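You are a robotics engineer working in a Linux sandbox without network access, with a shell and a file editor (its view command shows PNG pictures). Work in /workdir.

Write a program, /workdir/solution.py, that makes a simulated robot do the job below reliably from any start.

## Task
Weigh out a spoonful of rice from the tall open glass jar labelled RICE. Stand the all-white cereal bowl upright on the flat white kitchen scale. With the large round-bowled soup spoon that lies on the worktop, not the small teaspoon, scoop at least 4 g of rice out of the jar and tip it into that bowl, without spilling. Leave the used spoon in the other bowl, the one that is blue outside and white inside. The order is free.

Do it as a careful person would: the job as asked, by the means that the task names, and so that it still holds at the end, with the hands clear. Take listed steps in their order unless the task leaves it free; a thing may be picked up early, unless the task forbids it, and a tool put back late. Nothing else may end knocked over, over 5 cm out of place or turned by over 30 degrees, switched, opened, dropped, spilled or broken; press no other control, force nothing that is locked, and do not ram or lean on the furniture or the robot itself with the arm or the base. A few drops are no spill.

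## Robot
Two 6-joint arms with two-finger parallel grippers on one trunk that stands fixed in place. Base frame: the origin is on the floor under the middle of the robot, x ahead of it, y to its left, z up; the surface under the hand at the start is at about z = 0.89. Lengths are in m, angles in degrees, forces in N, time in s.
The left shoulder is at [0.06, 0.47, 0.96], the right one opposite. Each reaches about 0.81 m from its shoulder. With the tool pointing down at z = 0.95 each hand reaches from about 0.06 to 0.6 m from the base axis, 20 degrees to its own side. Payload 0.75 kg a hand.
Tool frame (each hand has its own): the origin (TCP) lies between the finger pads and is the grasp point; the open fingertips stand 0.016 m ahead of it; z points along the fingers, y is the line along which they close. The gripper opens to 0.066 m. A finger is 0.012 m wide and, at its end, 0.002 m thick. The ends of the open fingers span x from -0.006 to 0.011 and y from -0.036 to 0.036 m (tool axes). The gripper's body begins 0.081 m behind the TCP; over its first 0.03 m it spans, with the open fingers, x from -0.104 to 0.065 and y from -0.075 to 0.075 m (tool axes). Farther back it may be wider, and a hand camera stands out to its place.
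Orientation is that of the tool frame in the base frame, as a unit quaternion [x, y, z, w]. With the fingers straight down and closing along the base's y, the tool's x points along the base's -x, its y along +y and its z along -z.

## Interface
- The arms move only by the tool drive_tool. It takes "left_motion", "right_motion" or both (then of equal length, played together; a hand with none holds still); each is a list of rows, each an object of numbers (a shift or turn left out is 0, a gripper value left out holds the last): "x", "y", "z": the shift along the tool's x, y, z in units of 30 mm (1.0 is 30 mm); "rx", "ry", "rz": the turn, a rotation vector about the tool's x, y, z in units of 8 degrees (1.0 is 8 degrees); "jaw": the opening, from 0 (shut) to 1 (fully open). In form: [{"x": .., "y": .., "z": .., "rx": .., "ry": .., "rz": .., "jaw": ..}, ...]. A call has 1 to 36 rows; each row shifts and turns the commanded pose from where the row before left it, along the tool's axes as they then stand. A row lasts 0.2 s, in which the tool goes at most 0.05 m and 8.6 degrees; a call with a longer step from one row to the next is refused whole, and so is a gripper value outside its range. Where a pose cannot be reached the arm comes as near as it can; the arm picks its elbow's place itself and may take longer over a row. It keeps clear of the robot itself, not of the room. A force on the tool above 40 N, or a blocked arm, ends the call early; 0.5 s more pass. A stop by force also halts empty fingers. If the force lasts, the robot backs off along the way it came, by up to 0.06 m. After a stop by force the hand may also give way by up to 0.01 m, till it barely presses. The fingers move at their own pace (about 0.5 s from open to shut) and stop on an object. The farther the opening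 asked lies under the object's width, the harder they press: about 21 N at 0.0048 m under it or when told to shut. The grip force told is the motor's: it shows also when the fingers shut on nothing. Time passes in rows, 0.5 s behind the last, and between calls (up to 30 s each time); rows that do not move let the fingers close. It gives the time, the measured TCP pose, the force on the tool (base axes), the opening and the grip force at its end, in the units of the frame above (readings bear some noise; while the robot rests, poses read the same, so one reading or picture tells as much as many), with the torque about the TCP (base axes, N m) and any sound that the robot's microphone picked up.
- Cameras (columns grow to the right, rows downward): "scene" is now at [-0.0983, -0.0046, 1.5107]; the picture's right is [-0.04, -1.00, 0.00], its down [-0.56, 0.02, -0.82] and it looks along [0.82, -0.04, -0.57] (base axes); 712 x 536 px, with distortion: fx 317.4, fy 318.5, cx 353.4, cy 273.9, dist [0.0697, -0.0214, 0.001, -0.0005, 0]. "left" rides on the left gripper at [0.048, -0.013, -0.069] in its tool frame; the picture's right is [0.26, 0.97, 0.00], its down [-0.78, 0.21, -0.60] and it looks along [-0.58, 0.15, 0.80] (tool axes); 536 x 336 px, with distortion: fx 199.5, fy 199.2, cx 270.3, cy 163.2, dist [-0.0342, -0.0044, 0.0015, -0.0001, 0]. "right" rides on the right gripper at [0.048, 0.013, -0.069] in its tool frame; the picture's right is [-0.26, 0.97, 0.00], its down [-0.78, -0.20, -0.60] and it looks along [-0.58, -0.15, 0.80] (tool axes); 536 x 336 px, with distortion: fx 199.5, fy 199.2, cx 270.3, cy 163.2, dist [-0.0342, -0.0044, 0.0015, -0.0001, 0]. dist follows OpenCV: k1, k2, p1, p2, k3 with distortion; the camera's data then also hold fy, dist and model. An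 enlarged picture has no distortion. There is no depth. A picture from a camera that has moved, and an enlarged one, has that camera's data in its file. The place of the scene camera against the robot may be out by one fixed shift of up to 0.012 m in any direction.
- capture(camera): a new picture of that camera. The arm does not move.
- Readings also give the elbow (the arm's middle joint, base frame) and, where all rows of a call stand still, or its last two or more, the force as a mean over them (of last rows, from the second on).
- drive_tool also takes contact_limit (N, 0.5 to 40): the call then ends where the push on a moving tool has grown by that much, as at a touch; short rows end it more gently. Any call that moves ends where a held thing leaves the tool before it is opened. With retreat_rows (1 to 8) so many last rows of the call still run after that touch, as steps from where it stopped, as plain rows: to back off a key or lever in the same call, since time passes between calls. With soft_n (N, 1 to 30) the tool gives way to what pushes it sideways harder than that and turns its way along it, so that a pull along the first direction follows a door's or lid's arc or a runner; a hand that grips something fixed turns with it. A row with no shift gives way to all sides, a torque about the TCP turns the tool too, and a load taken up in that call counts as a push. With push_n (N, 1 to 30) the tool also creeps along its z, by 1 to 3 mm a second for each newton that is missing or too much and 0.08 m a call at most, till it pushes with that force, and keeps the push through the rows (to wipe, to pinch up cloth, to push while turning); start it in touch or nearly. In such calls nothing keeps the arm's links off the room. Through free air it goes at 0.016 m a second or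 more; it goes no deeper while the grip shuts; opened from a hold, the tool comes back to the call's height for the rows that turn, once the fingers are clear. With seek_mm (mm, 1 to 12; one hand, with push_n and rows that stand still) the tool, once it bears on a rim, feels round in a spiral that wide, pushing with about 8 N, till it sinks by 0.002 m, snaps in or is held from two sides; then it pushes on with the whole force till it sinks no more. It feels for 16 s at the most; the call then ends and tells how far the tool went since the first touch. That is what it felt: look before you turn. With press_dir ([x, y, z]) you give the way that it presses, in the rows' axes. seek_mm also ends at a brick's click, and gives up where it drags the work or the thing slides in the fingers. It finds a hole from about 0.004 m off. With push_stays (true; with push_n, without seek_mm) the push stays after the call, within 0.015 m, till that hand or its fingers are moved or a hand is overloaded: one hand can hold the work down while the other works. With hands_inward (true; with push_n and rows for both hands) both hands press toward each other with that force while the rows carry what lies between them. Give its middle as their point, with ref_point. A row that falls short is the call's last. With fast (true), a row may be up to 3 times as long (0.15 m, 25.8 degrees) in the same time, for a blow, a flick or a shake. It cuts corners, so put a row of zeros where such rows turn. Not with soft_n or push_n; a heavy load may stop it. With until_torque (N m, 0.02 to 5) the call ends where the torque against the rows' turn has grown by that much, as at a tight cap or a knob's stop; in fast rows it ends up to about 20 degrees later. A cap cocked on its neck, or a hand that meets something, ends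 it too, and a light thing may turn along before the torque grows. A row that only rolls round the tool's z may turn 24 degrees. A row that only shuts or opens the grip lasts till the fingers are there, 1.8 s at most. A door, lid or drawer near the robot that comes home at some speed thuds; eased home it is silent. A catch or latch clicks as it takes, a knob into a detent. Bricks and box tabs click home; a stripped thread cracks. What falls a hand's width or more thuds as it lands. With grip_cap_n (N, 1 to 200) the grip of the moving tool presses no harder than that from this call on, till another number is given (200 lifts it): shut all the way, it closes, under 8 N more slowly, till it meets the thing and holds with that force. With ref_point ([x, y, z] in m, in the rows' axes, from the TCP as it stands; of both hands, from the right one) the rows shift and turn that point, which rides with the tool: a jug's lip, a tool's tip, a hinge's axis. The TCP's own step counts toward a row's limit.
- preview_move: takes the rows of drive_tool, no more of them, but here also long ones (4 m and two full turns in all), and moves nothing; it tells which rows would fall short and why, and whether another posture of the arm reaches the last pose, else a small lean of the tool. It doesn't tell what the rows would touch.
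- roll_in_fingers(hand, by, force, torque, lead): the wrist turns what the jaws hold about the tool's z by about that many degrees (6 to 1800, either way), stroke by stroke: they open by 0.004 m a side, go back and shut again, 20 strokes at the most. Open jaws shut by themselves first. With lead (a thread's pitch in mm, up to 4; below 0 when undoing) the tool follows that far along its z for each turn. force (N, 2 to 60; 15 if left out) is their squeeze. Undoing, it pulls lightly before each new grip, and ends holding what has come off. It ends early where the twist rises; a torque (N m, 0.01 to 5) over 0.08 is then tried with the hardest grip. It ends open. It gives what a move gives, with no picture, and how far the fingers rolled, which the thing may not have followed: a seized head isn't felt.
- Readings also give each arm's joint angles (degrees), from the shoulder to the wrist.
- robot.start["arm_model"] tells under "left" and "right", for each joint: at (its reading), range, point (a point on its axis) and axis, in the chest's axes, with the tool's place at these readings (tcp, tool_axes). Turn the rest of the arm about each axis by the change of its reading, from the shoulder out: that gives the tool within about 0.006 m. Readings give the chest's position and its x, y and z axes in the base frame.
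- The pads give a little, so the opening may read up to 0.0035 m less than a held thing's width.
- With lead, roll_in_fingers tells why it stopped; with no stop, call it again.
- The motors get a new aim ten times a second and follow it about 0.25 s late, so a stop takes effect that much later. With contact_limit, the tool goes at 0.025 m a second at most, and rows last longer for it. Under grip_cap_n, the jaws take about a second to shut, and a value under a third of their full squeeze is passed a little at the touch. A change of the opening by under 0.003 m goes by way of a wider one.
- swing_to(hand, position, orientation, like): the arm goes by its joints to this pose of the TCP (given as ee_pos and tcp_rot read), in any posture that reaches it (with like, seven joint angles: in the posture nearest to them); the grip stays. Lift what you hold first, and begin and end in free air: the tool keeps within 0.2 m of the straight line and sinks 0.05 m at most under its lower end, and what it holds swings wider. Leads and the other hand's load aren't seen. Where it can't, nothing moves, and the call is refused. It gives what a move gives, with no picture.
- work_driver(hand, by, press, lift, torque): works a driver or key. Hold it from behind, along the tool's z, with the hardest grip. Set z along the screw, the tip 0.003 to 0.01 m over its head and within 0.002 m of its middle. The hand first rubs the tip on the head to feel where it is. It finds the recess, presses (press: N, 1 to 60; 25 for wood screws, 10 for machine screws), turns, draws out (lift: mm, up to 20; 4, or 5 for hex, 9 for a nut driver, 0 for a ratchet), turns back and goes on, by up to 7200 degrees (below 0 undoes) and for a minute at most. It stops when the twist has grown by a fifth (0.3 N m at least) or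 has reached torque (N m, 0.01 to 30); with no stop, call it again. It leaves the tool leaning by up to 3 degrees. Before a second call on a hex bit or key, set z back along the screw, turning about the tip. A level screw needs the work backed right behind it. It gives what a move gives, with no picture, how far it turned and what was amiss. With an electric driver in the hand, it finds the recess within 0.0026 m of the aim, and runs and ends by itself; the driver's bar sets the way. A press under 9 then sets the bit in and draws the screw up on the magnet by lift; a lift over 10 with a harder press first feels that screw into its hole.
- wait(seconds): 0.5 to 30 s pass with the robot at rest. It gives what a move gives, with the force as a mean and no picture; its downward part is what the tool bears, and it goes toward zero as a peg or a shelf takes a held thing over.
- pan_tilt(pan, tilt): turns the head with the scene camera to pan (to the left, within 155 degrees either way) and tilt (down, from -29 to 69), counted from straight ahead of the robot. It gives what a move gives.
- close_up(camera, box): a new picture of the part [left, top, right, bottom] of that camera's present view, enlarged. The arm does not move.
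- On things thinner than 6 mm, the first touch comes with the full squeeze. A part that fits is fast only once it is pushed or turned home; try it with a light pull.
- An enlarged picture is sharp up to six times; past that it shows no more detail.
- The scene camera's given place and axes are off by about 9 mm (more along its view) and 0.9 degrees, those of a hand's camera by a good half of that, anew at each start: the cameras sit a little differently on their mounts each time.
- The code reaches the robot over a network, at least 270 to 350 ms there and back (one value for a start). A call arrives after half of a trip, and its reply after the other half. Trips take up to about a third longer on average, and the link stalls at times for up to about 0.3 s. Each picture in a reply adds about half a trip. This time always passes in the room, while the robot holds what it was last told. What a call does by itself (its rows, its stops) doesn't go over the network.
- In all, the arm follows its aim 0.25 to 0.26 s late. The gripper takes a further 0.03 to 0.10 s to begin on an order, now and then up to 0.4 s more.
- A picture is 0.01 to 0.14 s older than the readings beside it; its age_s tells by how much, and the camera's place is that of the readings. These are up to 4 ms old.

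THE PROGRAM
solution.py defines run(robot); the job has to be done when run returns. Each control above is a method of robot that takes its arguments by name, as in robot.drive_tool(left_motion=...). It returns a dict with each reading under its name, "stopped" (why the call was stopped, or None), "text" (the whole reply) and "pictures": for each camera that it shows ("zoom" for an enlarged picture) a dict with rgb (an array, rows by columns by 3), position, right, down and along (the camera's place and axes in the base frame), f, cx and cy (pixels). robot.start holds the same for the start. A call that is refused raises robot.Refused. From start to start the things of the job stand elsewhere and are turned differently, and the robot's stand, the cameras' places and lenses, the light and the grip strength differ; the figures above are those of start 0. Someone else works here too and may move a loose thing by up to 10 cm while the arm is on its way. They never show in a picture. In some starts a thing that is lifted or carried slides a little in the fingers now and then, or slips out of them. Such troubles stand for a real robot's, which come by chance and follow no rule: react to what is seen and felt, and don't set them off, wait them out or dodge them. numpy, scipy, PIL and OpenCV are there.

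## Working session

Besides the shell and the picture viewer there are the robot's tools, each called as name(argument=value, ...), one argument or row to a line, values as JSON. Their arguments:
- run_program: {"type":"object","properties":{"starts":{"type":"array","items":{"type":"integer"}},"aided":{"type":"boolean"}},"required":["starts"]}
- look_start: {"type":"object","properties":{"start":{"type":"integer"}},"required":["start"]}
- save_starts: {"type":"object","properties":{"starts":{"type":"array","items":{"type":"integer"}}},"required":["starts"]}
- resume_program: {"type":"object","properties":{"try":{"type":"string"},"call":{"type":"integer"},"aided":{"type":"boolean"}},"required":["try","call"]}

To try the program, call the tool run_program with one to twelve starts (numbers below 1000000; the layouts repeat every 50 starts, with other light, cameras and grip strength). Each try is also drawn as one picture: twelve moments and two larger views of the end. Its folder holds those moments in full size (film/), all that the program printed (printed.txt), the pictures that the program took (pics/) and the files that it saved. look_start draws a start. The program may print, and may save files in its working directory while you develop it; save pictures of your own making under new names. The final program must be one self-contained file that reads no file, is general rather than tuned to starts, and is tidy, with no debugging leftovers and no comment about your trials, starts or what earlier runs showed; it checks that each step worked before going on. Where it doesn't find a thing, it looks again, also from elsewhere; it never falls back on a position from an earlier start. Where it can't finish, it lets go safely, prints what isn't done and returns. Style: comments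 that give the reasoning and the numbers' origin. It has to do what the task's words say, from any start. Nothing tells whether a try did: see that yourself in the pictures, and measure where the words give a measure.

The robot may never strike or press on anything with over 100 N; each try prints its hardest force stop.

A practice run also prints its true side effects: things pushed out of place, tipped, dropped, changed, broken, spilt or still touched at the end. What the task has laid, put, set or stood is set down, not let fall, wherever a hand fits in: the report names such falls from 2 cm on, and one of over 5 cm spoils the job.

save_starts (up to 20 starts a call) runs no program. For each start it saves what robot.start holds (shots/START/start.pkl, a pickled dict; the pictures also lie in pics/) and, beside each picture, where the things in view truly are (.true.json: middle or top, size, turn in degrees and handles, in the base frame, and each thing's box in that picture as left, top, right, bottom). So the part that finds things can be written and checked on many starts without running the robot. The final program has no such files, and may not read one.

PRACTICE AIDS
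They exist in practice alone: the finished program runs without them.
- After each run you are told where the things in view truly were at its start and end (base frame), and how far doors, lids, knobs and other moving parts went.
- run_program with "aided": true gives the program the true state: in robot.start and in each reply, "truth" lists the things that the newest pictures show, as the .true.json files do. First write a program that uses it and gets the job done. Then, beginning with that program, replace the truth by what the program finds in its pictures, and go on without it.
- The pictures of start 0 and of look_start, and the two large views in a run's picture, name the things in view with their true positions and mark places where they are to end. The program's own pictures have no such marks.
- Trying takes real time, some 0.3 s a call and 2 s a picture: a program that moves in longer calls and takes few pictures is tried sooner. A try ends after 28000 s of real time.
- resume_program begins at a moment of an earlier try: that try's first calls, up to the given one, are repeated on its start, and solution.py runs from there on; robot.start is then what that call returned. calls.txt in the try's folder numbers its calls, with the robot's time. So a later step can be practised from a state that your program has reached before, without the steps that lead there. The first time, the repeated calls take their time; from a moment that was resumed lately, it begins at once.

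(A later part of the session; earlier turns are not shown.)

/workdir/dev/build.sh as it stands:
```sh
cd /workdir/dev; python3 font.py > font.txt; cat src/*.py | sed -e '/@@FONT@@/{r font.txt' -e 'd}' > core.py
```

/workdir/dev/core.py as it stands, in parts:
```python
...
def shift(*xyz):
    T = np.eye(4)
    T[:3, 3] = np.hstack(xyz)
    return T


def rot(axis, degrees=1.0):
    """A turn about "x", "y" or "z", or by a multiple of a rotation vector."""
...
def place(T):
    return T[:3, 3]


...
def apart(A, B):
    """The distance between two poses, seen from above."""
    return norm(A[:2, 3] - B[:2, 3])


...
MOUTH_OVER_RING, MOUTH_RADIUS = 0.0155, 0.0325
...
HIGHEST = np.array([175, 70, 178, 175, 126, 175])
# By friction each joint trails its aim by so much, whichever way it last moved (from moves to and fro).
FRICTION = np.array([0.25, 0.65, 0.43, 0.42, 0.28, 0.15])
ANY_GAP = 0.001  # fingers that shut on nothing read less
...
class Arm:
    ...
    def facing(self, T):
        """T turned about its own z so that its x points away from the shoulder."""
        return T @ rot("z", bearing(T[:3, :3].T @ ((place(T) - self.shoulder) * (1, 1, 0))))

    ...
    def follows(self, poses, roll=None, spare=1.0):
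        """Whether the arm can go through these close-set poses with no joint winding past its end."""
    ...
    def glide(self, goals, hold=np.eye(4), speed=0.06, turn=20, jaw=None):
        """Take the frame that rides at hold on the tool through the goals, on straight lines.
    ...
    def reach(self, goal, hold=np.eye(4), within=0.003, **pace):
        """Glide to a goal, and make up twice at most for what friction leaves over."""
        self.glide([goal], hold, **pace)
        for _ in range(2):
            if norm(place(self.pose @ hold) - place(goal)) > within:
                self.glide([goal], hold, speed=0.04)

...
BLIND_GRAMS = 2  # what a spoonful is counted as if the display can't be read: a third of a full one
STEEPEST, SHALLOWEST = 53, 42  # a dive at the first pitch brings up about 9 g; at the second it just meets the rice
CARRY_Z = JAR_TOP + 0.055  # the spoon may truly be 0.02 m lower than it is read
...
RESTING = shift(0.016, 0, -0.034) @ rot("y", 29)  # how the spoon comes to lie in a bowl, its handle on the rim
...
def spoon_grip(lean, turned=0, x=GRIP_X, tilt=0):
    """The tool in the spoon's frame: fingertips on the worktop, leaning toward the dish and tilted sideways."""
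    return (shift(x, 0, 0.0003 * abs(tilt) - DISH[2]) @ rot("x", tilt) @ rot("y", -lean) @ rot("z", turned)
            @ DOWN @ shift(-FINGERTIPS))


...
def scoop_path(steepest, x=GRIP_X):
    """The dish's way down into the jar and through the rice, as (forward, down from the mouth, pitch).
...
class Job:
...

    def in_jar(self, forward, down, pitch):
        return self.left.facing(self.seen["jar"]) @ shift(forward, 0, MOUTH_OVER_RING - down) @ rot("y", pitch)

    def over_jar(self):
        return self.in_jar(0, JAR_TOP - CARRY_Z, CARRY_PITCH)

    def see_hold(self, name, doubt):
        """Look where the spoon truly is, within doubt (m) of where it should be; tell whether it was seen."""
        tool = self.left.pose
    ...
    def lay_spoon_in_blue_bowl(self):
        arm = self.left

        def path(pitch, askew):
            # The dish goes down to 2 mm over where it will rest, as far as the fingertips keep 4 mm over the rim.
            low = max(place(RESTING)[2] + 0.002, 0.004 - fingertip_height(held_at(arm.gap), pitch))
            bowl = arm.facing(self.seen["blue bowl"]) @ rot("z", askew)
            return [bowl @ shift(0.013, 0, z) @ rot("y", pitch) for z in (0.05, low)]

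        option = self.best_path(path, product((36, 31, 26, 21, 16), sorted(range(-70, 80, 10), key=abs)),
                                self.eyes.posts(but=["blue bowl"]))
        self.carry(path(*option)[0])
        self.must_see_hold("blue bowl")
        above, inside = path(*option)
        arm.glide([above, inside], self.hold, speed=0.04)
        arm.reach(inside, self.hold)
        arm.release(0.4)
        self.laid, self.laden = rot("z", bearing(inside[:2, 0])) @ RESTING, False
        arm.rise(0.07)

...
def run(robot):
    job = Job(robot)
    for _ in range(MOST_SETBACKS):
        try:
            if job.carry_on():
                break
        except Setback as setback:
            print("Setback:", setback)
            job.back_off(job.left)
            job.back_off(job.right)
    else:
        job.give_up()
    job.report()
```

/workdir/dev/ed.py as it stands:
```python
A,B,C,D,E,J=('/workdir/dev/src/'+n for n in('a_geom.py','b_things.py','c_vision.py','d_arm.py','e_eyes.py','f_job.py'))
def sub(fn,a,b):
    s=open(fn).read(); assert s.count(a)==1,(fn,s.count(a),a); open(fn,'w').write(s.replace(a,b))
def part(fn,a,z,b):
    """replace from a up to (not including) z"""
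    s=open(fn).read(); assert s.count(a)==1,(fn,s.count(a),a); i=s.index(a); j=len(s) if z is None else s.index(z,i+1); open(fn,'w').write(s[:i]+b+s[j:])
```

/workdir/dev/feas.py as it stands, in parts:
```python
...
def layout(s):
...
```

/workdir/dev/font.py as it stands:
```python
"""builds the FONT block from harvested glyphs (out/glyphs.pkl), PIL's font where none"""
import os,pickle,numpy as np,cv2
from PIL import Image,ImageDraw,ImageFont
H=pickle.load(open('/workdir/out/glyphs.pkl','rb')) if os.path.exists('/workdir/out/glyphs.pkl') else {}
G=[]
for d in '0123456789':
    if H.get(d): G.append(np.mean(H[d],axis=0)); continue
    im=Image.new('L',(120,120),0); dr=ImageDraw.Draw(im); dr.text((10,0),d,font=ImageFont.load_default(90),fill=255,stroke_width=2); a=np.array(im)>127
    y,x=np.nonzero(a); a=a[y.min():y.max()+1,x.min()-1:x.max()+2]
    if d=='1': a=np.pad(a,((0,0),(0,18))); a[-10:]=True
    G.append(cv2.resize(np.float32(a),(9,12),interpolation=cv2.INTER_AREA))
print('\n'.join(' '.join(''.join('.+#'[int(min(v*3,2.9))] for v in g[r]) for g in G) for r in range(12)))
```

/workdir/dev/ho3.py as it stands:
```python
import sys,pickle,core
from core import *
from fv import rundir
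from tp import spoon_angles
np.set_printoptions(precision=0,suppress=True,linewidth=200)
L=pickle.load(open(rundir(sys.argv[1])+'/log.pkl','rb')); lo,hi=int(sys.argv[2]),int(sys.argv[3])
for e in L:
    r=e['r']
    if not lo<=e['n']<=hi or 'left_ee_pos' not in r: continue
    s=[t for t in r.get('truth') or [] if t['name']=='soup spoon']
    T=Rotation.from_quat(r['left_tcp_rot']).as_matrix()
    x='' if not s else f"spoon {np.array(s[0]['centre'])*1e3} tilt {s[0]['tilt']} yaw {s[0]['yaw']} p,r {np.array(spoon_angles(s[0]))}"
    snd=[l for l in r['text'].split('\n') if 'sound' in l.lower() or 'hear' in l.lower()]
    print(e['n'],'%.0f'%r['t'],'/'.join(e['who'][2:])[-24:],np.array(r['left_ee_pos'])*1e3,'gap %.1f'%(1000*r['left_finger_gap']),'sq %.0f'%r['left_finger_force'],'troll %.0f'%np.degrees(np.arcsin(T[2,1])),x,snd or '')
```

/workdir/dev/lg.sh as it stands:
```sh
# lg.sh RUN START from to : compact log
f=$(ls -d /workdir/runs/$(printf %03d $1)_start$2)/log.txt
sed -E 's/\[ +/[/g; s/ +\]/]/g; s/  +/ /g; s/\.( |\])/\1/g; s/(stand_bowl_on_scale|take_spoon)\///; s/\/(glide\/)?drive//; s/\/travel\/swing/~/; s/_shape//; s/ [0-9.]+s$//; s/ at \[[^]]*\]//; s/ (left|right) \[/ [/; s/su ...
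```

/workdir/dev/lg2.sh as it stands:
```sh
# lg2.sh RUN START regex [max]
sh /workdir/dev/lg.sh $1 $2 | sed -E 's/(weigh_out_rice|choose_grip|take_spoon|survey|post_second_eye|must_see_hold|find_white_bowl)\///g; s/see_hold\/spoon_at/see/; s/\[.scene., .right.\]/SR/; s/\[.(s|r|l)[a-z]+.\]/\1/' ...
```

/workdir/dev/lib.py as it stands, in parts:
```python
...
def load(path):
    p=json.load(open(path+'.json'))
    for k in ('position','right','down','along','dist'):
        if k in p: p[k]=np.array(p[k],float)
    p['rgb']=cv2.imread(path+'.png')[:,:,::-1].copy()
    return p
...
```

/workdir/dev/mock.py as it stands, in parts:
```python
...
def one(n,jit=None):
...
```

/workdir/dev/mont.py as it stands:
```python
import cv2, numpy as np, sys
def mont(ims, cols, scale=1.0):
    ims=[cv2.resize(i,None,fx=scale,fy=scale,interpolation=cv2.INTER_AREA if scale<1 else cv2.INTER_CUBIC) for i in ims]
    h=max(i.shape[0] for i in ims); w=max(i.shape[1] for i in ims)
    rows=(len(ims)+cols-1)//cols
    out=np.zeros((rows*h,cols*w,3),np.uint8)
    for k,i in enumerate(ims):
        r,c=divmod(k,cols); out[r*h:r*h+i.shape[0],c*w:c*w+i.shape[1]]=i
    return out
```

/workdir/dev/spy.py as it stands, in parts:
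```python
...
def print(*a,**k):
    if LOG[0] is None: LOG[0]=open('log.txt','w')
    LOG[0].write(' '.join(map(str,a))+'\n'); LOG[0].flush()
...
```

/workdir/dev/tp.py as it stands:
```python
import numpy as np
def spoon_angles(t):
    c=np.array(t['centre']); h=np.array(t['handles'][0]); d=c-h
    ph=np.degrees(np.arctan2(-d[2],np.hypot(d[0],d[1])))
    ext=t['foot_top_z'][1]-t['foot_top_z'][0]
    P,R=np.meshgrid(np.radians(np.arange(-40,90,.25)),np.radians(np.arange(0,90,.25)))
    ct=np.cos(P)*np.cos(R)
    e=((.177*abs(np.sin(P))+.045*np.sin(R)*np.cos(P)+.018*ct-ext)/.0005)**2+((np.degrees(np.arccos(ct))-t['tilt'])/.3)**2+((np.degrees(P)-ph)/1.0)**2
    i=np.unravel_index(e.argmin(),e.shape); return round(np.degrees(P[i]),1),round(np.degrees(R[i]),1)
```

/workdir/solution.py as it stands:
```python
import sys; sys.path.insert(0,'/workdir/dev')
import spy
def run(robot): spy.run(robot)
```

run_program(
  starts=[250,300,350,315],
  aided=true,
)

```text
start 250: the program ran to its end; ended at 896 s after 491 calls; force stops 0; side effects: none; picture: runs/042_start250/film.png
truly, at the start (base frame, m): cereal bowl middle [0.524, -0.337, 0.921], turned 4.0 degrees; kitchen scale pan top [0.428, -0.17, 0.908], turned -90.0 degrees; soup spoon middle [0.484, 0.216, 0.899], turned -29.0 degrees; rice jar middle [0.408, 0.014, 0.969], turned 141.0 degrees; cereal bowl middle [0.593, 0.035, 0.921], turned 71.0 degrees; over-door hook middle [0.327, -0.928, 0.826], turned -90.0 degrees; mug middle [0.66, 0.452, 0.937], turned -90.0 degrees; teaspoon middle [0.57, 0.7, 0.897], turned -90.0 degrees; tea towel loop middle [0.322, -0.928, 0.797], turned -90.0 degrees
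truly, at the end (base frame, m): cereal bowl middle [0.434, -0.168, 0.939], turned -111.0 degrees; kitchen scale pan top [0.428, -0.17, 0.908], turned -90.0 degrees; soup spoon middle [0.567, 0.077, 0.945], turned -57.0 degrees; rice jar middle [0.408, 0.014, 0.969], turned 141.0 degrees; cereal bowl middle [0.593, 0.035, 0.921], turned 71.0 degrees; teaspoon middle [0.57, 0.7, 0.897], turned -90.0 degrees
truly, parts that move: kitchen scale tare button slides from 0 (shut) to 2 (open) mm: -0 at the start, -0 to -0 on the way, -0 at the end; cutlery drawer slides from 0 (shut) to 420 (open) mm: 0 at the start, 0 to 0 on the way, 0 at the end; cloth drawer slides from 0 (shut) to 420 (open) mm: 0 at the start, 0 to 0 on the way, 0 at the end
grams 254
grams 256
grams 256
grams 256
Setback: the jar is too far off to scoop
grams 256
grams 256
Setback: the jar is too far off to scoop
grams 257
grams 257
grams 257
Not done: only 3 g of rice are in the white bowl.

start 300: the program ran to its end; ended at 279 s after 186 calls; force stops 0; side effects: none; picture: runs/042_start300/film.png
truly, at the start (base frame, m): cereal bowl middle [0.524, -0.337, 0.921], turned 4.0 degrees; kitchen scale pan top [0.428, -0.17, 0.908], turned -90.0 degrees; soup spoon middle [0.484, 0.216, 0.899], turned -29.0 degrees; rice jar middle [0.408, 0.014, 0.969], turned 141.0 degrees; cereal bowl middle [0.593, 0.035, 0.921], turned 71.0 degrees; kitchen scale tare button middle [0.324, -0.225, 0.909], slid to -0.0 (shut 0.0, open 0.002); kitchen scale middle [0.41, -0.17, 0.899], turned -90.0 degrees; mug middle [0.66, 0.452, 0.937], turned -90.0 degrees; teaspoon middle [0.57, 0.7, 0.897], turned -90.0 degrees
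truly, at the end (base frame, m): cereal bowl middle [0.42, -0.155, 0.939], turned 13.0 degrees; kitchen scale pan top [0.428, -0.17, 0.908], turned -90.0 degrees; soup spoon middle [0.572, 0.08, 0.945], turned -66.0 degrees; rice jar middle [0.408, 0.014, 0.969], turned 141.0 degrees; cereal bowl middle [0.593, 0.035, 0.921], turned 71.0 degrees; teaspoon middle [0.57, 0.7, 0.897], turned -90.0 degrees
truly, parts that move: kitchen scale tare button slides from 0 (shut) to 2 (open) mm: -0 at the start, -0 to -0 on the way, -0 at the end; cutlery drawer slides from 0 (shut) to 420 (open) mm: 0 at the start, 0 to 0 on the way, 0 at the end; cloth drawer slides from 0 (shut) to 420 (open) mm: 0 at the start, 0 to 0 on the way, 0 at the end
grams 254
Setback: the left hand missed its grip
grams 254
grams 259

start 350: the program ran to its end; ended at 955 s after 539 calls; force stops 0; side effects: none; picture: runs/042_start350/film.png
truly, at the start (base frame, m): cereal bowl middle [0.524, -0.337, 0.921], turned 4.0 degrees; kitchen scale pan top [0.428, -0.17, 0.908], turned -90.0 degrees; soup spoon middle [0.484, 0.216, 0.899], turned -29.0 degrees; rice jar middle [0.408, 0.014, 0.969], turned 141.0 degrees; cereal bowl middle [0.593, 0.035, 0.921], turned 71.0 degrees; kitchen scale tare button middle [0.324, -0.225, 0.909], slid to -0.0 (shut 0.0, open 0.002); kitchen scale middle [0.41, -0.17, 0.899], turned -90.0 degrees; mug middle [0.66, 0.452, 0.937], turned -90.0 degrees; teaspoon middle [0.57, 0.7, 0.897], turned -90.0 degrees
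truly, at the end (base frame, m): cereal bowl middle [0.422, -0.153, 0.939], turned -1.0 degrees; kitchen scale pan top [0.428, -0.17, 0.908], turned -90.0 degrees; soup spoon middle [0.57, 0.079, 0.945], turned -59.0 degrees; rice jar middle [0.408, 0.014, 0.969], turned 141.0 degrees; cereal bowl middle [0.593, 0.035, 0.921], turned 71.0 degrees; teaspoon middle [0.57, 0.7, 0.897], turned -90.0 degrees
truly, parts that move: kitchen scale tare button slides from 0 (shut) to 2 (open) mm: -0 at the start, -0 to -0 on the way, -0 at the end; cutlery drawer slides from 0 (shut) to 420 (open) mm: 0 at the start, 0 to 0 on the way, 0 at the end; cloth drawer slides from 0 (shut) to 420 (open) mm: 0 at the start, 0 to 0 on the way, 0 at the end
Setback: the white bowl isn't where it was seen
grams 254
grams 255
grams 255
grams 255
Setback: the jar is too far off to scoop
grams 255
Setback: the jar is too far off to scoop
grams 256
grams 256
grams 256
Setback: the jar is too far off to scoop
grams 256
Not done: only 2 g of rice are in the white bowl.

start 315: the program ran to its end; ended at 405 s after 260 calls; force stops 0; side effects: none; picture: runs/042_start315/film.png
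truly, at the start (base frame, m): cereal bowl middle [0.518, -0.426, 0.921], turned -110.0 degrees; kitchen scale pan top [0.428, -0.07, 0.908], turned -90.0 degrees; soup spoon middle [0.45, 0.281, 0.899], turned -76.0 degrees; rice jar middle [0.419, 0.074, 0.969], turned -180.0 degrees; cereal bowl middle [0.613, 0.159, 0.921], turned -60.0 degrees; kitchen scale tare button middle [0.324, -0.125, 0.909], slid to -0.0 (shut 0.0, open 0.002); kitchen scale middle [0.41, -0.07, 0.899], turned -90.0 degrees; mug middle [0.66, 0.552, 0.937], turned -90.0 degrees
truly, at the end (base frame, m): cereal bowl middle [0.425, -0.059, 0.939], turned -84.0 degrees; kitchen scale pan top [0.428, -0.07, 0.908], turned -90.0 degrees; soup spoon middle [0.576, 0.176, 0.944], turned -23.0 degrees; rice jar middle [0.419, 0.074, 0.969], turned -180.0 degrees; cereal bowl middle [0.62, 0.156, 0.921], turned -60.0 degrees; over-door hook middle [0.327, -0.828, 0.826], turned -90.0 degrees
truly, parts that move: kitchen scale tare button slides from 0 (shut) to 2 (open) mm: -0 at the start, -0 to -0 on the way, -0 at the end; cutlery drawer slides from 0 (shut) to 420 (open) mm: 0 at the start, 0 to 0 on the way, 0 at the end; cloth drawer slides from 0 (shut) to 420 (open) mm: 0 at the start, 0 to 0 on the way, 0 at the end
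Setback: the white bowl isn't where it was seen
grams 254
Setback: the left hand lost its hold
grams 254
grams 265
Setback: the left hand lost its hold
```

```bash
cd /workdir/dev; cat > dv.py <<'E'
import sys,glob,pickle
from core import *
for d in sorted(glob.glob('/workdir/runs/'+sys.argv[1])):
    log=pickle.load(open(d+'/log.pkl','rb')); s=''
    for f in sorted(glob.glob(d+'/fits/*.pkl')):
        F=pickle.load(open(f,'rb'))
        if 'scoop' in F['who'] and F['shape']=='held_spoon_shape' and F['spread'][0]<.011:
            T=F['res'][0][1]; n=F['pics'][0]['call']; r=[e for e in log[:n] if 'left_ee_pos' in e['r']][-1]['r']
            R=Rotation.from_quat(r['left_tcp_rot']).as_matrix()
            lean=np.degrees(np.arcsin(T[:3,0]@R[:,2]))
            s+=' %.0f/%s(l%.0f e%.0f)'%(-np.degrees(np.arcsin(T[2,0])),'%.0f'%-np.degrees(np.arcsin(F['true'][2,0])) if F['true'] is not None else '?',lean,r['left_joint angles'][3])
    print(d[-12:],s)
E
python3 dv.py '04[12]*'; sh lg2.sh 42 315 '>>|pinch|square|lay|back' 60
```

```text
041_start203  53/55(l50 e76)
041_start211  53/54(l46 e59)
041_start216  53/54(l49 e77)
041_start221  55/55(l57 e78)
041_start224  51/52(l42 e56)
041_start235  55/53(l49 e54)
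041_start245  52/54(l43 e63)
041_start250  41/42(l51 e46) 41/42(l50 e44) 39/35(l47 e43) 37/38(l45 e45) 35/33(l43 e46) 38/40(l46 e46) 35/36(l42 e46) 36/38(l44 e46)
042_start250  43/44(l50 e36) 42/43(l49 e39) 41/42(l48 e40) 42/43(l49 e38) 41/41(l47 e39) 47/46(l54 e36) 44/45(l51 e38) 42/43(l49 e39)
042_start300  50/48(l57 e35)
042_start315  53/55(l53 e41)
042_start350  43/43(l51 e40) 42/43(l50 e40) 41/38(l48 e38) 40/40(l48 e41) 43/44(l50 e39) 41/42(l48 e40) 41/38(l47 e39) 42/44(l50 e39)
>> Setback: the white bowl isn't where it was seen
F24 weigh/read_scale display s 0.96 moved [-0.6 0.3 1.1] err [6.1 9 1.1] rot [0 0 -0.4]
>> grams 254
 [67] t=93 pinch_spoon~ [435 305 1025] q[2 -3 116 61 59 -107] F[15 -0.2 0.7] gap 66 
 [68] t=94 pinch_spoon~ [440 305 970] q[2 5 117 62 58 -108] F[0.3 -0.1 5] gap 66 
F34 pinch_spoon spoon l 0.52 moved [0.7 -0.4 2.3] err [1.7 -2.1 2.3] rot [-2.2 -1.6 1.5]
 [70] t=96 pinch_spoon [441 308 936] q[2 9 119 66 56 -115] F[2.2 -1.2 5.4] gap 40 
 [71] t=98 pinch_spoon/reach [442 304 917] q[2 12 121 69 54 -120] F[2.3 2 6.2] gap 40 
 [72] t=101 pinch_spoon/close_on_handle/press_down [442 304 907] q[2 13 122 71 53 -122] F[-1.3 3.7 7.9] gap 40 
 [73] t=104 pinch_spoon/close_on_handle/press_down [442 304 907] q[2 13 122 71 53 -122] F[-1.9 3.2 9.3] gap 40 
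 [74] t=105 pinch_spoon/close_on_handle [442 304 907] q[2 13 122 71 53 -121] F[-0.5 -0.8 -0.7] gap 39 
 [75] t=106 pinch_spoon/close_on_handle/grip/set_jaw [440 303 907] q[2 13 122 70 53 -120] F[-3.8 0 1.7] gap 6.9 
 [83] t=121 square_grip/release/set_jaw [442 316 908] q[0 12 123 72 54 -125] F[6.2 2.3 1.9] gap 39 
F35 square_grip/roll_between_fingers spoon l 0.51 moved [-1.9 -14 -2.5] err [3.2 -4.7 1.9] rot [3.4 -1 0.9]
F36 square_grip/roll_between_fingers held_spoon l 0.53 moved [-0.9 -7.1 3.2] err [2.3 -11 5] rot [-0.7 1.8 2.3]
 [86] t=124 square_grip/set_jaw [440 315 907] q[0 12 123 72 54 -124] F[4.8 1.7 4] gap 16 
 [87] t=127 square_grip/close_on_handle/press_down [441 315 907] q[0 13 123 73 54 -126] F[-1.4 3 8.7] gap 16 
 [88] t=128 square_grip/close_on_handle [441 315 907] q[0 13 123 73 54 -125] F[-0.2 -4 -0.7] gap 16 
 [89] t=130 square_grip/close_on_handle/grip/set_jaw [440 315 907] q[0 13 123 72 54 -124] F[-1.6 -2.3 0.1] gap 8.0 
>> Setback: the left hand lost its hold
F45 weigh/read_scale display s 0.96 moved [0.1 0.2 0.4] err [5.8 8.9 0.4] rot [0 0 -0.5]
>> grams 254
 [123] t=173 pinch_spoon~ [430 319 1023] q[-0 -3 117 61 61 -110] F[15 -0.3 0.6] gap 65 
 [124] t=174 pinch_spoon~ [436 320 970] q[-0 5 117 61 61 -110] F[1.8 0 5.5] gap 65 
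F55 pinch_spoon spoon l 0.50 moved [1.4 -2.6 0.9] err [3.2 -5.6 0.9] rot [-1.8 -1.2 1.6]
 [126] t=176 pinch_spoon [438 318 935] q[-0 9 120 65 58 -116] F[2.5 2.3 6.8] gap 39 
 [127] t=178 pinch_spoon/reach [439 317 916] q[0 11 121 67 56 -120] F[2.8 2.7 6.7] gap 39 
 [128] t=181 pinch_spoon/close_on_handle/press_down [439 316 908] q[0 13 122 69 55 -122] F[-2.5 3.1 9.1] gap 40 
 [129] t=184 pinch_spoon/close_on_handle/press_down [439 316 907] q[0 13 122 69 55 -122] F[-2.4 3.5 11] gap 40 
 [130] t=185 pinch_spoon/close_on_handle [438 316 907] q[0 13 122 69 55 -121] F[-2.5 -1.4 -0.5] gap 39 
 [131] t=186 pinch_spoon/close_on_handle/grip/set_jaw [437 316 907] q[0 12 122 68 55 -121] F[2.5 2.1 -0.2] gap 6.8 
 [139] t=201 square_grip/release/set_jaw [437 327 907] q[-2 12 123 70 56 -125] F[3.3 -0.9 2] gap 39 
F56 square_grip/roll_between_fingers spoon l 0.52 moved [0.9 -9.3 -2.9] err [4.5 -4.4 0.9] rot [-2.1 -0.3 2.2]
F57 square_grip/roll_between_fingers held_spoon l 0.52 moved [-4.5 -13 5.1] err [-0.7 -17 5.9] rot [-2.2 1 2.6]
 [142] t=204 square_grip/set_jaw [437 327 907] q[-2 12 123 70 56 -126] F[5.7 -0.6 1.5] gap 16 
 [143] t=206 square_grip [439 327 908] q[-2 15 119 65 60 -117] F[-14 -1.4 8.9] gap 16 
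 [144] t=209 square_grip/close_on_handle/press_down [439 327 908] q[-2 15 119 65 61 -117] F[-12 -1.3 9.5] gap 15 
 [145] t=210 square_grip/close_on_handle [439 327 908] q[-2 15 118 65 61 -116] F[-7.6 -2.9 1.2] gap 16 
 [146] t=212 square_grip/close_on_handle/grip/set_jaw [439 329 908] q[-2 15 118 65 61 -116] F[-9 -2.1 0.2] gap 7.5 
F70 weigh/read_scale display s 0.95 moved [-1.4 5.2 -1.3] err [4.2 13 -1.3] rot [0 0 -0.6]
>> grams 265
 [173] t=268 lay_spoon_in_blue_bowl/carry~ [554 188 1049] q[27 34 44 7 85 8] F[-24 13 -12] gap 7.5 
F71 lay_spoon_in_blue_bowl/see bowl SR 0.77 moved [0.3 0.5 0] err [4.7 13 0] rot [0 0]
F72 lay_spoon_in_blue_bowl/see held_spoon SR 0.72 moved [-8.7 2.2 -11] err [5.8 13 0.4] rot [-0.6 -2.7 -2.4]
 [176] t=274 lay_spoon_in_blue_bowl [559 185 979] q[25 29 67 15 62 11] F[10 -5.4 5.8] gap 1.7 
>> Setback: the left hand lost its hold
 [180] t=280 put_spoon_back~ [530 214 1140] q[24 20 52 14 81 14] F[13 -6.9 4] gap 1.6 
 [181] t=283 put_spoon_back~ [437 327 962] q[-2 6 117 60 62 -109] F[14 -1.5 -4.7] gap 1.6 
 [182] t=285 put_spoon_back [434 326 936] q[-2 8 121 65 58 -118] F[3.1 1 5.6] gap 1.6 
 [183] t=288 put_spoon_back/put_spoon_down/press_down [434 327 929] q[-2 9 122 66 58 -120] F[1.8 0.9 6] gap 1.6 
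 [184] t=290 put_spoon_back/put_spoon_down/press_down [434 327 921] q[-2 10 122 66 57 -121] F[2.8 1.2 5.4] gap 1.6 
 [185] t=293 put_spoon_back/put_spoon_down/press_down [434 327 914] q[-2 11 122 67 56 -123] F[0.6 1 7.3] gap 2.0 
 [186] t=296 put_spoon_back/put_spoon_down/press_down [434 327 913] q[-2 11 123 68 56 -123] F[2.1 -0.2 8] gap 2.0 
 [187] t=298 put_spoon_back/put_spoon_down/release/set_jaw [433 327 913] q[-2 11 123 68 56 -123] F[-1.7 0.5 -0.5] gap 39 
 [188] t=300 put_spoon_back/put_spoon_down/lift/reach [434 327 956] q[-2 6 119 62 60 -113] F[-0.1 -1.7 -9.6] gap 39 
 [216] t=335 pinch_spoon~ [438 316 959] q[5 -2 128 69 40 -101] F[14 -1 -2.3] gap 66 
F90 pinch_spoon spoon l 0.53 moved [2.9 -1.1 -0.4] err [5.7 -4.9 -1.1] rot [-2.9 -2.3 0.5]
 [218] t=337 pinch_spoon [444 317 939] q[4 2 129 77 39 -111] F[2.4 0.6 6.6] gap 39 
 [219] t=339 pinch_spoon/reach [443 317 917] q[4 5 130 82 39 -118] F[1.9 -2.3 5.7] gap 39 
 [220] t=341 pinch_spoon/close_on_handle/press_down [444 317 907] q[4 7 131 86 39 -122] F[2.7 -1.9 7.8] gap 39 
```

```bash
cd /workdir/dev; cat > far.py <<'E'
import pickle
from core import *
from feas import layout
class R: start=pickle.load(open('/workdir/shots/0/start.pkl','rb'))
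j=Job(R)
j.seen['jar']=shift(layout(0)['jar'][:2],1.0325)
def ij(f,d,p,psi,rho): return j.left.facing(j.seen['jar'])@rot('z',psi)@shift(f,0,MOUTH_OVER_RING-d)@rot('y',p)@rot('x',rho*np.clip((p-38)/8,0,1))
for rho in (0,10,15,20,25,30,35):
    s=''
    for psi in (-40,-30,-20,-10,0,10,20,30,40,50):
        st=next((k for k in np.arange(60,30,-.5) if j.left.follows([ij(*q,psi,rho)@spoon_grip(50) for q in sum(scoop_path(k),[])],spare=.5)),0)
        s+=f' {st:5.1f}'
    print(rho,s)
E
python3 far.py; python3 ho3.py 042_start315 172 178; python3 fv.py 042_start315 "[72]" 2 600 nocrop
```

```text
0   40.0  42.5  43.5  44.5  44.5  44.5  43.5  42.5  40.0   0.0
10   44.0  46.0  46.0  46.0  45.0  44.0  42.5  41.0  39.0   0.0
15   48.0  48.0  47.5  46.5  45.5  44.0  42.0  40.5  39.0   0.0
20   50.5  50.5  49.5  48.0  46.0  44.0  42.0  40.5  39.0   0.0
25   53.0  52.5  51.5  49.5  47.0  44.0  41.5  40.0  38.5   0.0
30   56.0  55.0  53.5  51.0  48.0  44.5  41.5  40.0  38.5   0.0
35   59.0  57.5  55.5  53.0  49.5  46.0  41.5  40.0  38.5   0.0
173 268 _bowl/carry/travel/swing [ 555.  188. 1050.] gap 7.5 sq 33 troll -9 spoon [ 570.  179. 1020.] tilt 45 yaw -27.0 p,r [42. 17.] 
176 274 in_blue_bowl/glide/drive [560. 186. 979.] gap 1.7 sq 33 troll -18 spoon [578. 178. 952.] tilt 79 yaw -12.0 p,r [30. 77.] 
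177 276 e_bowl/glide/drive/check [559. 186. 978.] gap 2.0 sq 33 troll -18 spoon [578. 178. 951.] tilt 79 yaw -11.0 p,r [29. 78.] 
178 278 rise/drive [ 548.  206. 1076.] gap 1.5 sq 33 troll -18 spoon [ 565.  199. 1047.] tilt 81 yaw -12.0 p,r [36. 79.] 
```

View /workdir/out/a.png

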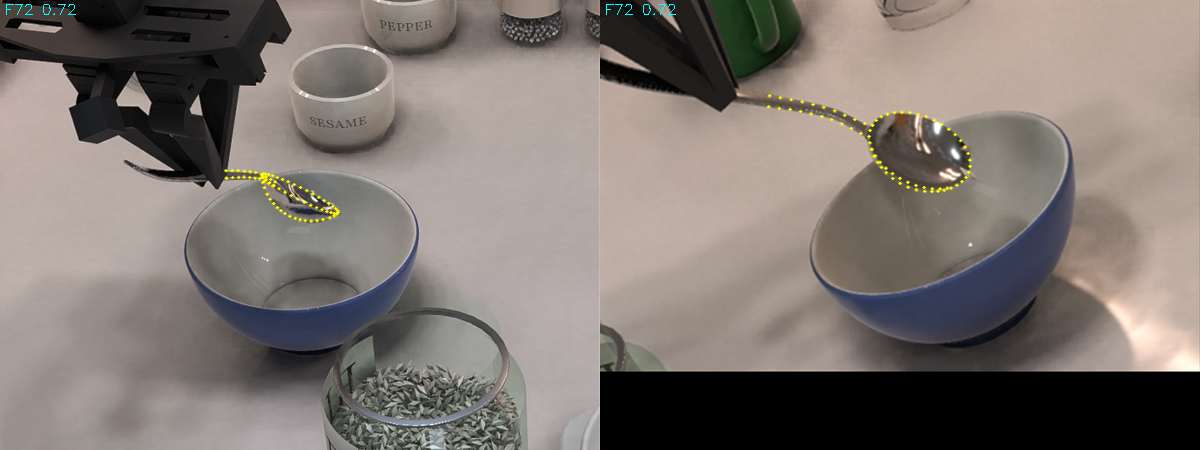

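```bash
cd /workdir/dev; cat > e1.py <<'E'
from ed import *
part(J,'    def in_jar(','    def over_jar','''    def in_jar(self, forward, down, pitch):
        """The spoon at the jar. At a far one it is turned and, when steep, rolled: that leans the wrist back into reach."""
        jar = self.left.facing(self.seen["jar"])
        slant = np.interp(apart(jar, shift(self.left.shoulder)), (0.52, 0.6), (0, 35))
        return (jar @ rot("z", -slant) @ shift(forward, 0, MOUTH_OVER_RING - down)
                @ rot("y", pitch) @ rot("x", np.interp(pitch, (35, 47), (0, slant))))

''')
sub(J,'''            # The dish goes down to 2 mm over where it will rest, as far as the fingertips keep 4 mm over the rim.
''','''            # The dish stops 2 mm over and 7 mm short of where it will rest; the fingertips keep 4 mm over the rim.
''')
sub(J,"shift(0.013, 0, z) @ rot","shift(place(RESTING)[0] - 0.007, 0, z) @ rot")
sub(J,'''        arm.glide([above, inside], self.hold, speed=0.04)
''','''        arm.glide([above], self.hold, speed=0.04)
        arm.least_gap = ANY_GAP  # a spoon that rolls at a touch of the bowl may stay there
        arm.glide([inside], self.hold, speed=0.04)
''')
E
python3 e1.py; sh build.sh; python3 mock.py 0 15 1 | cut -c1-200; cd ..
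```

```text
0 ok pinches 3 [('lean', 0, 1), ('lean', 52, 1), 'tilt 0', 53, (0, 0.03, 1, 20), (26, -10)] t 193 calls 86 minc 0.04 roll/row 5 minp 30 cpu 0
15 ok pinches 2 [('lean', 52, 1), 'tilt -0', 53, (0, 0.01, 1, 30), (36, 0)] t 154 calls 68 minc 0.049 roll/row 5 minp 46 cpu 0
1 ok pinches 2 [('lean', 46, 1), 'tilt -0', 53, (0, 0.01, 1, 30), (31, 0)] t 153 calls 68 minc 0.052 roll/row 3 minp 47 cpu 0
```

run_program(
  starts=[250,350],
  aided=true,
)

```text
start 250: the program ran to its end; ended at 232 s after 137 calls; force stops 0; side effects: none; picture: runs/043_start250/film.png
truly, at the start (base frame, m): cereal bowl middle [0.524, -0.337, 0.921], turned 4.0 degrees; kitchen scale pan top [0.428, -0.17, 0.908], turned -90.0 degrees; soup spoon middle [0.484, 0.216, 0.899], turned -29.0 degrees; rice jar middle [0.408, 0.014, 0.969], turned 141.0 degrees; cereal bowl middle [0.593, 0.035, 0.921], turned 71.0 degrees; over-door hook middle [0.327, -0.928, 0.826], turned -90.0 degrees; mug middle [0.66, 0.452, 0.937], turned -90.0 degrees; teaspoon middle [0.57, 0.7, 0.897], turned -90.0 degrees; tea towel loop middle [0.322, -0.928, 0.797], turned -90.0 degrees
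truly, at the end (base frame, m): cereal bowl middle [0.427, -0.15, 0.939], turned 11.0 degrees; kitchen scale pan top [0.428, -0.17, 0.908], turned -90.0 degrees; soup spoon middle [0.564, 0.083, 0.947], turned -57.0 degrees; rice jar middle [0.408, 0.014, 0.969], turned 141.0 degrees; cereal bowl middle [0.593, 0.035, 0.921], turned 71.0 degrees; teaspoon middle [0.57, 0.7, 0.897], turned -90.0 degrees
truly, parts that move: kitchen scale tare button slides from 0 (shut) to 2 (open) mm: -0 at the start, -0 to -0 on the way, -0 at the end; cutlery drawer slides from 0 (shut) to 420 (open) mm: 0 at the start, 0 to 0 on the way, 0 at the end; cloth drawer slides from 0 (shut) to 420 (open) mm: 0 at the start, 0 to 0 on the way, 0 at the end
grams 254
grams 259

start 350: the program ran to its end; ended at 254 s after 155 calls; force stops 0; side effects: none; picture: runs/043_start350/film.png
truly, at the start (base frame, m): cereal bowl middle [0.524, -0.337, 0.921], turned 4.0 degrees; kitchen scale pan top [0.428, -0.17, 0.908], turned -90.0 degrees; soup spoon middle [0.484, 0.216, 0.899], turned -29.0 degrees; rice jar middle [0.408, 0.014, 0.969], turned 141.0 degrees; cereal bowl middle [0.593, 0.035, 0.921], turned 71.0 degrees; kitchen scale tare button middle [0.324, -0.225, 0.909], slid to -0.0 (shut 0.0, open 0.002); kitchen scale middle [0.41, -0.17, 0.899], turned -90.0 degrees; mug middle [0.66, 0.452, 0.937], turned -90.0 degrees; teaspoon middle [0.57, 0.7, 0.897], turned -90.0 degrees
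truly, at the end (base frame, m): cereal bowl middle [0.422, -0.154, 0.939], turned 24.0 degrees; kitchen scale pan top [0.428, -0.17, 0.908], turned -90.0 degrees; soup spoon middle [0.56, 0.076, 0.945], turned -48.0 degrees; rice jar middle [0.408, 0.014, 0.969], turned 141.0 degrees; cereal bowl middle [0.593, 0.035, 0.921], turned 71.0 degrees; teaspoon middle [0.57, 0.7, 0.897], turned -90.0 degrees
truly, parts that move: kitchen scale tare button slides from 0 (shut) to 2 (open) mm: -0 at the start, -0 to -0 on the way, -0 at the end; cutlery drawer slides from 0 (shut) to 420 (open) mm: 0 at the start, 0 to 0 on the way, 0 at the end; cloth drawer slides from 0 (shut) to 420 (open) mm: 0 at the start, 0 to 0 on the way, 0 at the end
Setback: the white bowl isn't where it was seen
grams 254
grams 259
```

```bash
cd /workdir/dev; python3 dv.py '043*'; python3 lay.py '043*'; sh lg2.sh 43 250 'scoop|grams|>>' 20;  sh lg2.sh 43 350 'scoop|grams|>>' 20
```

```text
043_start250  49/49(l46 e33)
043_start350  50/51(l48 e33)
>> grams 254
 [91] t=150 scoop/carry~ [330 148 1263] q[38 -15 85 31 59 -49] F[-6.1 2.8 -11] gap 7.2 
 [92] t=152 scoop/carry~ [392 101 1111] q[38 5 84 31 60 -49] F[-11 9.4 -8.9] gap 7.2 
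F32 scoop/see ring SR 0.92 moved [-0.2 -0.2 0] err [3.4 -4 0] rot [0 0]
F33 scoop/see held_spoon SR 0.82 moved [5.6 5.5 9.6] err [3.5 -5.4 0.3] rot [1.1 -0.9 -0.3]
 [95] t=156 scoop/reach [390 78 1129] q[48 32 31 6 107 -29] F[-17 19 -16] gap 7.2 
F34 scoop/see ring SR 0.86 moved [0.2 0.1 0] err [3.6 -3.9 0] rot [0 0]
F35 scoop/see held_spoon SR 0.86 moved [-4.6 5 -2.2] err [4 -4.8 0.8] rot [1 -0.8 0.6]
 [98] t=158 scoop/reach [395 75 1118] q[47 30 36 6 102 -29] F[20 -23 16] gap 7.2 
 [99] t=160 scoop/reach [392 77 1126] q[48 28 38 5 100 -29] F[13 -13 6.5] gap 7.2 
 [100] t=163 scoop [388 68 1110] q[57 33 33 -18 105 -47] F[-14 23 -17] gap 7.2 
F36 scoop/see ring SR 0.71 moved [-0.6 1.3 0] err [3 -2.6 0] rot [0 0]
F37 scoop/see held_spoon SR 0.78 moved [0.3 -0.8 -2.3] err [3.2 -4.6 -0] rot [-1.1 -0.5 -0]
 [103] t=172 scoop [390 93 1088] q[41 10 78 20 66 -40] F[15 -14 8.2] gap 7.2 
 [104] t=173 scoop [389 93 1090] q[41 9 80 22 64 -42] F[13 -13 6.1] gap 7.2 
 [105] t=176 scoop [385 94 1136] q[40 6 77 24 66 -42] F[-0.4 -0.6 -8.1] gap 7.2 
F38 scoop/see_laden_dish/spoon_at ring SR 0.88 moved [0.6 -1 0] err [3.5 -3.6 0] rot [0 0]
F39 scoop/see_laden_dish/spoon_at laden_spoon SR 0.71 moved [-1.7 0 7.4] err [3.4 -5.2 0.4] rot [-1.5 0.7 1.2]
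F40 scoop/see_laden_dish/spoon_at laden_spoon SR 0.50 moved [7.5 -6 30] err [9.9 -1 -6.1] rot [-2.3 13 13]
>> grams 259
>> Setback: the white bowl isn't where it was seen
>> grams 254
 [108] t=172 scoop/carry~ [352 121 1190] q[40 -8 88 29 57 -46] F[-11 6.5 -11] gap 7.1 
 [109] t=174 scoop/carry~ [378 101 1111] q[39 2 88 30 57 -46] F[-10 9.1 -6.7] gap 7.1 
F41 scoop/see ring SR 0.88 moved [0.3 0.2 0] err [-7 -3.6 0] rot [0 0]
F42 scoop/see held_spoon SR 0.85 moved [-5.5 4.7 8.4] err [-6.8 -5.1 1.3] rot [-1.7 -1.6 0.1]
 [112] t=178 scoop/reach [387 79 1131] q[49 28 37 2 102 -29] F[-18 20 -17] gap 7.1 
F43 scoop/see ring SR 0.84 moved [-0.1 -0.3 0] err [-7.1 -3.9 0] rot [0 0]
F44 scoop/see held_spoon SR 0.89 moved [-5.4 4.6 -3.5] err [-6.6 -4.3 0.5] rot [-2 -1.1 0.1]
 [115] t=180 scoop/reach [390 74 1121] q[49 28 39 3 99 -27] F[19 -23 15] gap 7.1 
 [116] t=182 scoop/reach [392 78 1128] q[49 27 40 2 99 -27] F[19 -21 14] gap 7.1 
 [117] t=183 scoop/reach [385 74 1128] q[49 27 40 3 99 -27] F[18 -20 12] gap 7.1 
 [118] t=186 scoop [388 68 1111] q[58 33 33 -18 105 -43] F[-14 24 -17] gap 7.1 
F45 scoop/see ring SR 0.68 moved [0.1 0.4 0] err [-7 -3.5 0] rot [0 0]
F46 scoop/see held_spoon SR 0.83 moved [0.8 -0.8 -2.3] err [-7.1 -4.1 -0.9] rot [-2 -1 0.6]
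 [121] t=195 scoop [386 91 1094] q[43 7 82 18 60 -40] F[13 -14 7.2] gap 7.1 
 [122] t=197 scoop [385 92 1135] q[42 5 78 21 62 -41] F[-0.5 0 -10] gap 7.1 
F47 scoop/see_laden_dish/spoon_at ring SR 0.85 moved [-0.2 -0 0] err [-7.2 -3.6 0] rot [0 0]
F48 scoop/see_laden_dish/spoon_at laden_spoon SR 0.80 moved [-0.3 1.6 0.8] err [-5.8 -4.2 1.6] rot [0.1 -0.5 1.1]
F49 scoop/see_laden_dish/spoon_at laden_spoon SR 0.73 moved [0.2 -5 31] err [-7.7 -0.4 1.4] rot [-3.2 9.2 12]
```

```bash
cd /workdir/dev; cat > e1.py <<'E'
from ed import *
sub(J,'''        """The spoon at the jar. At a far one it is turned and, when steep, rolled: that leans the wrist back into reach."""
''','''        """The spoon's pose at the jar.

        Beyond 0.51 m from the shoulder, an upright hand is at the end of the arm's reach. There
        the spoon is turned and, while it is steep, rolled, which leans the wrist back.
        """
''')
sub(J,"(0.52, 0.6), (0, 35)","(0.51, 0.59), (0, 35)")
sub(J,"STEEPEST, SHALLOWEST = 53, 42  # a dive at the first pitch brings up about 9 g; at the second it just meets the rice",
"STEEPEST, SHALLOWEST = 53, 42  # pitches at which the jar's neck lets the dish half under the rice, or just its tip")
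sub(D,"# By friction each joint trails its aim by so much, whichever way it last moved (from moves to and fro).","# By friction each joint trails its aim by so much: half its play between a move and the reverse one.")
sub(J,'''        except Setback as setback:
            print("Setback:", setback)
''','''        except (Setback, robot.Refused) as setback:
            print(f"Looking again: {setback}.")
''')
E
python3 e1.py; sh build.sh; python3 -m pyflakes core.py 2>&1 | head; awk 'length>122{print FILENAME": "FNR": "length}' src/*.py; python3 mock.py | awk '{print $2}' | sort | uniq -c; cp core.py ../solution.py; cp -r src src_v44
```

```text
python3.13: No module named pyflakes
src/e_eyes.py: 121: 123
src/f_job.py: 110: 124
     50 ok
```

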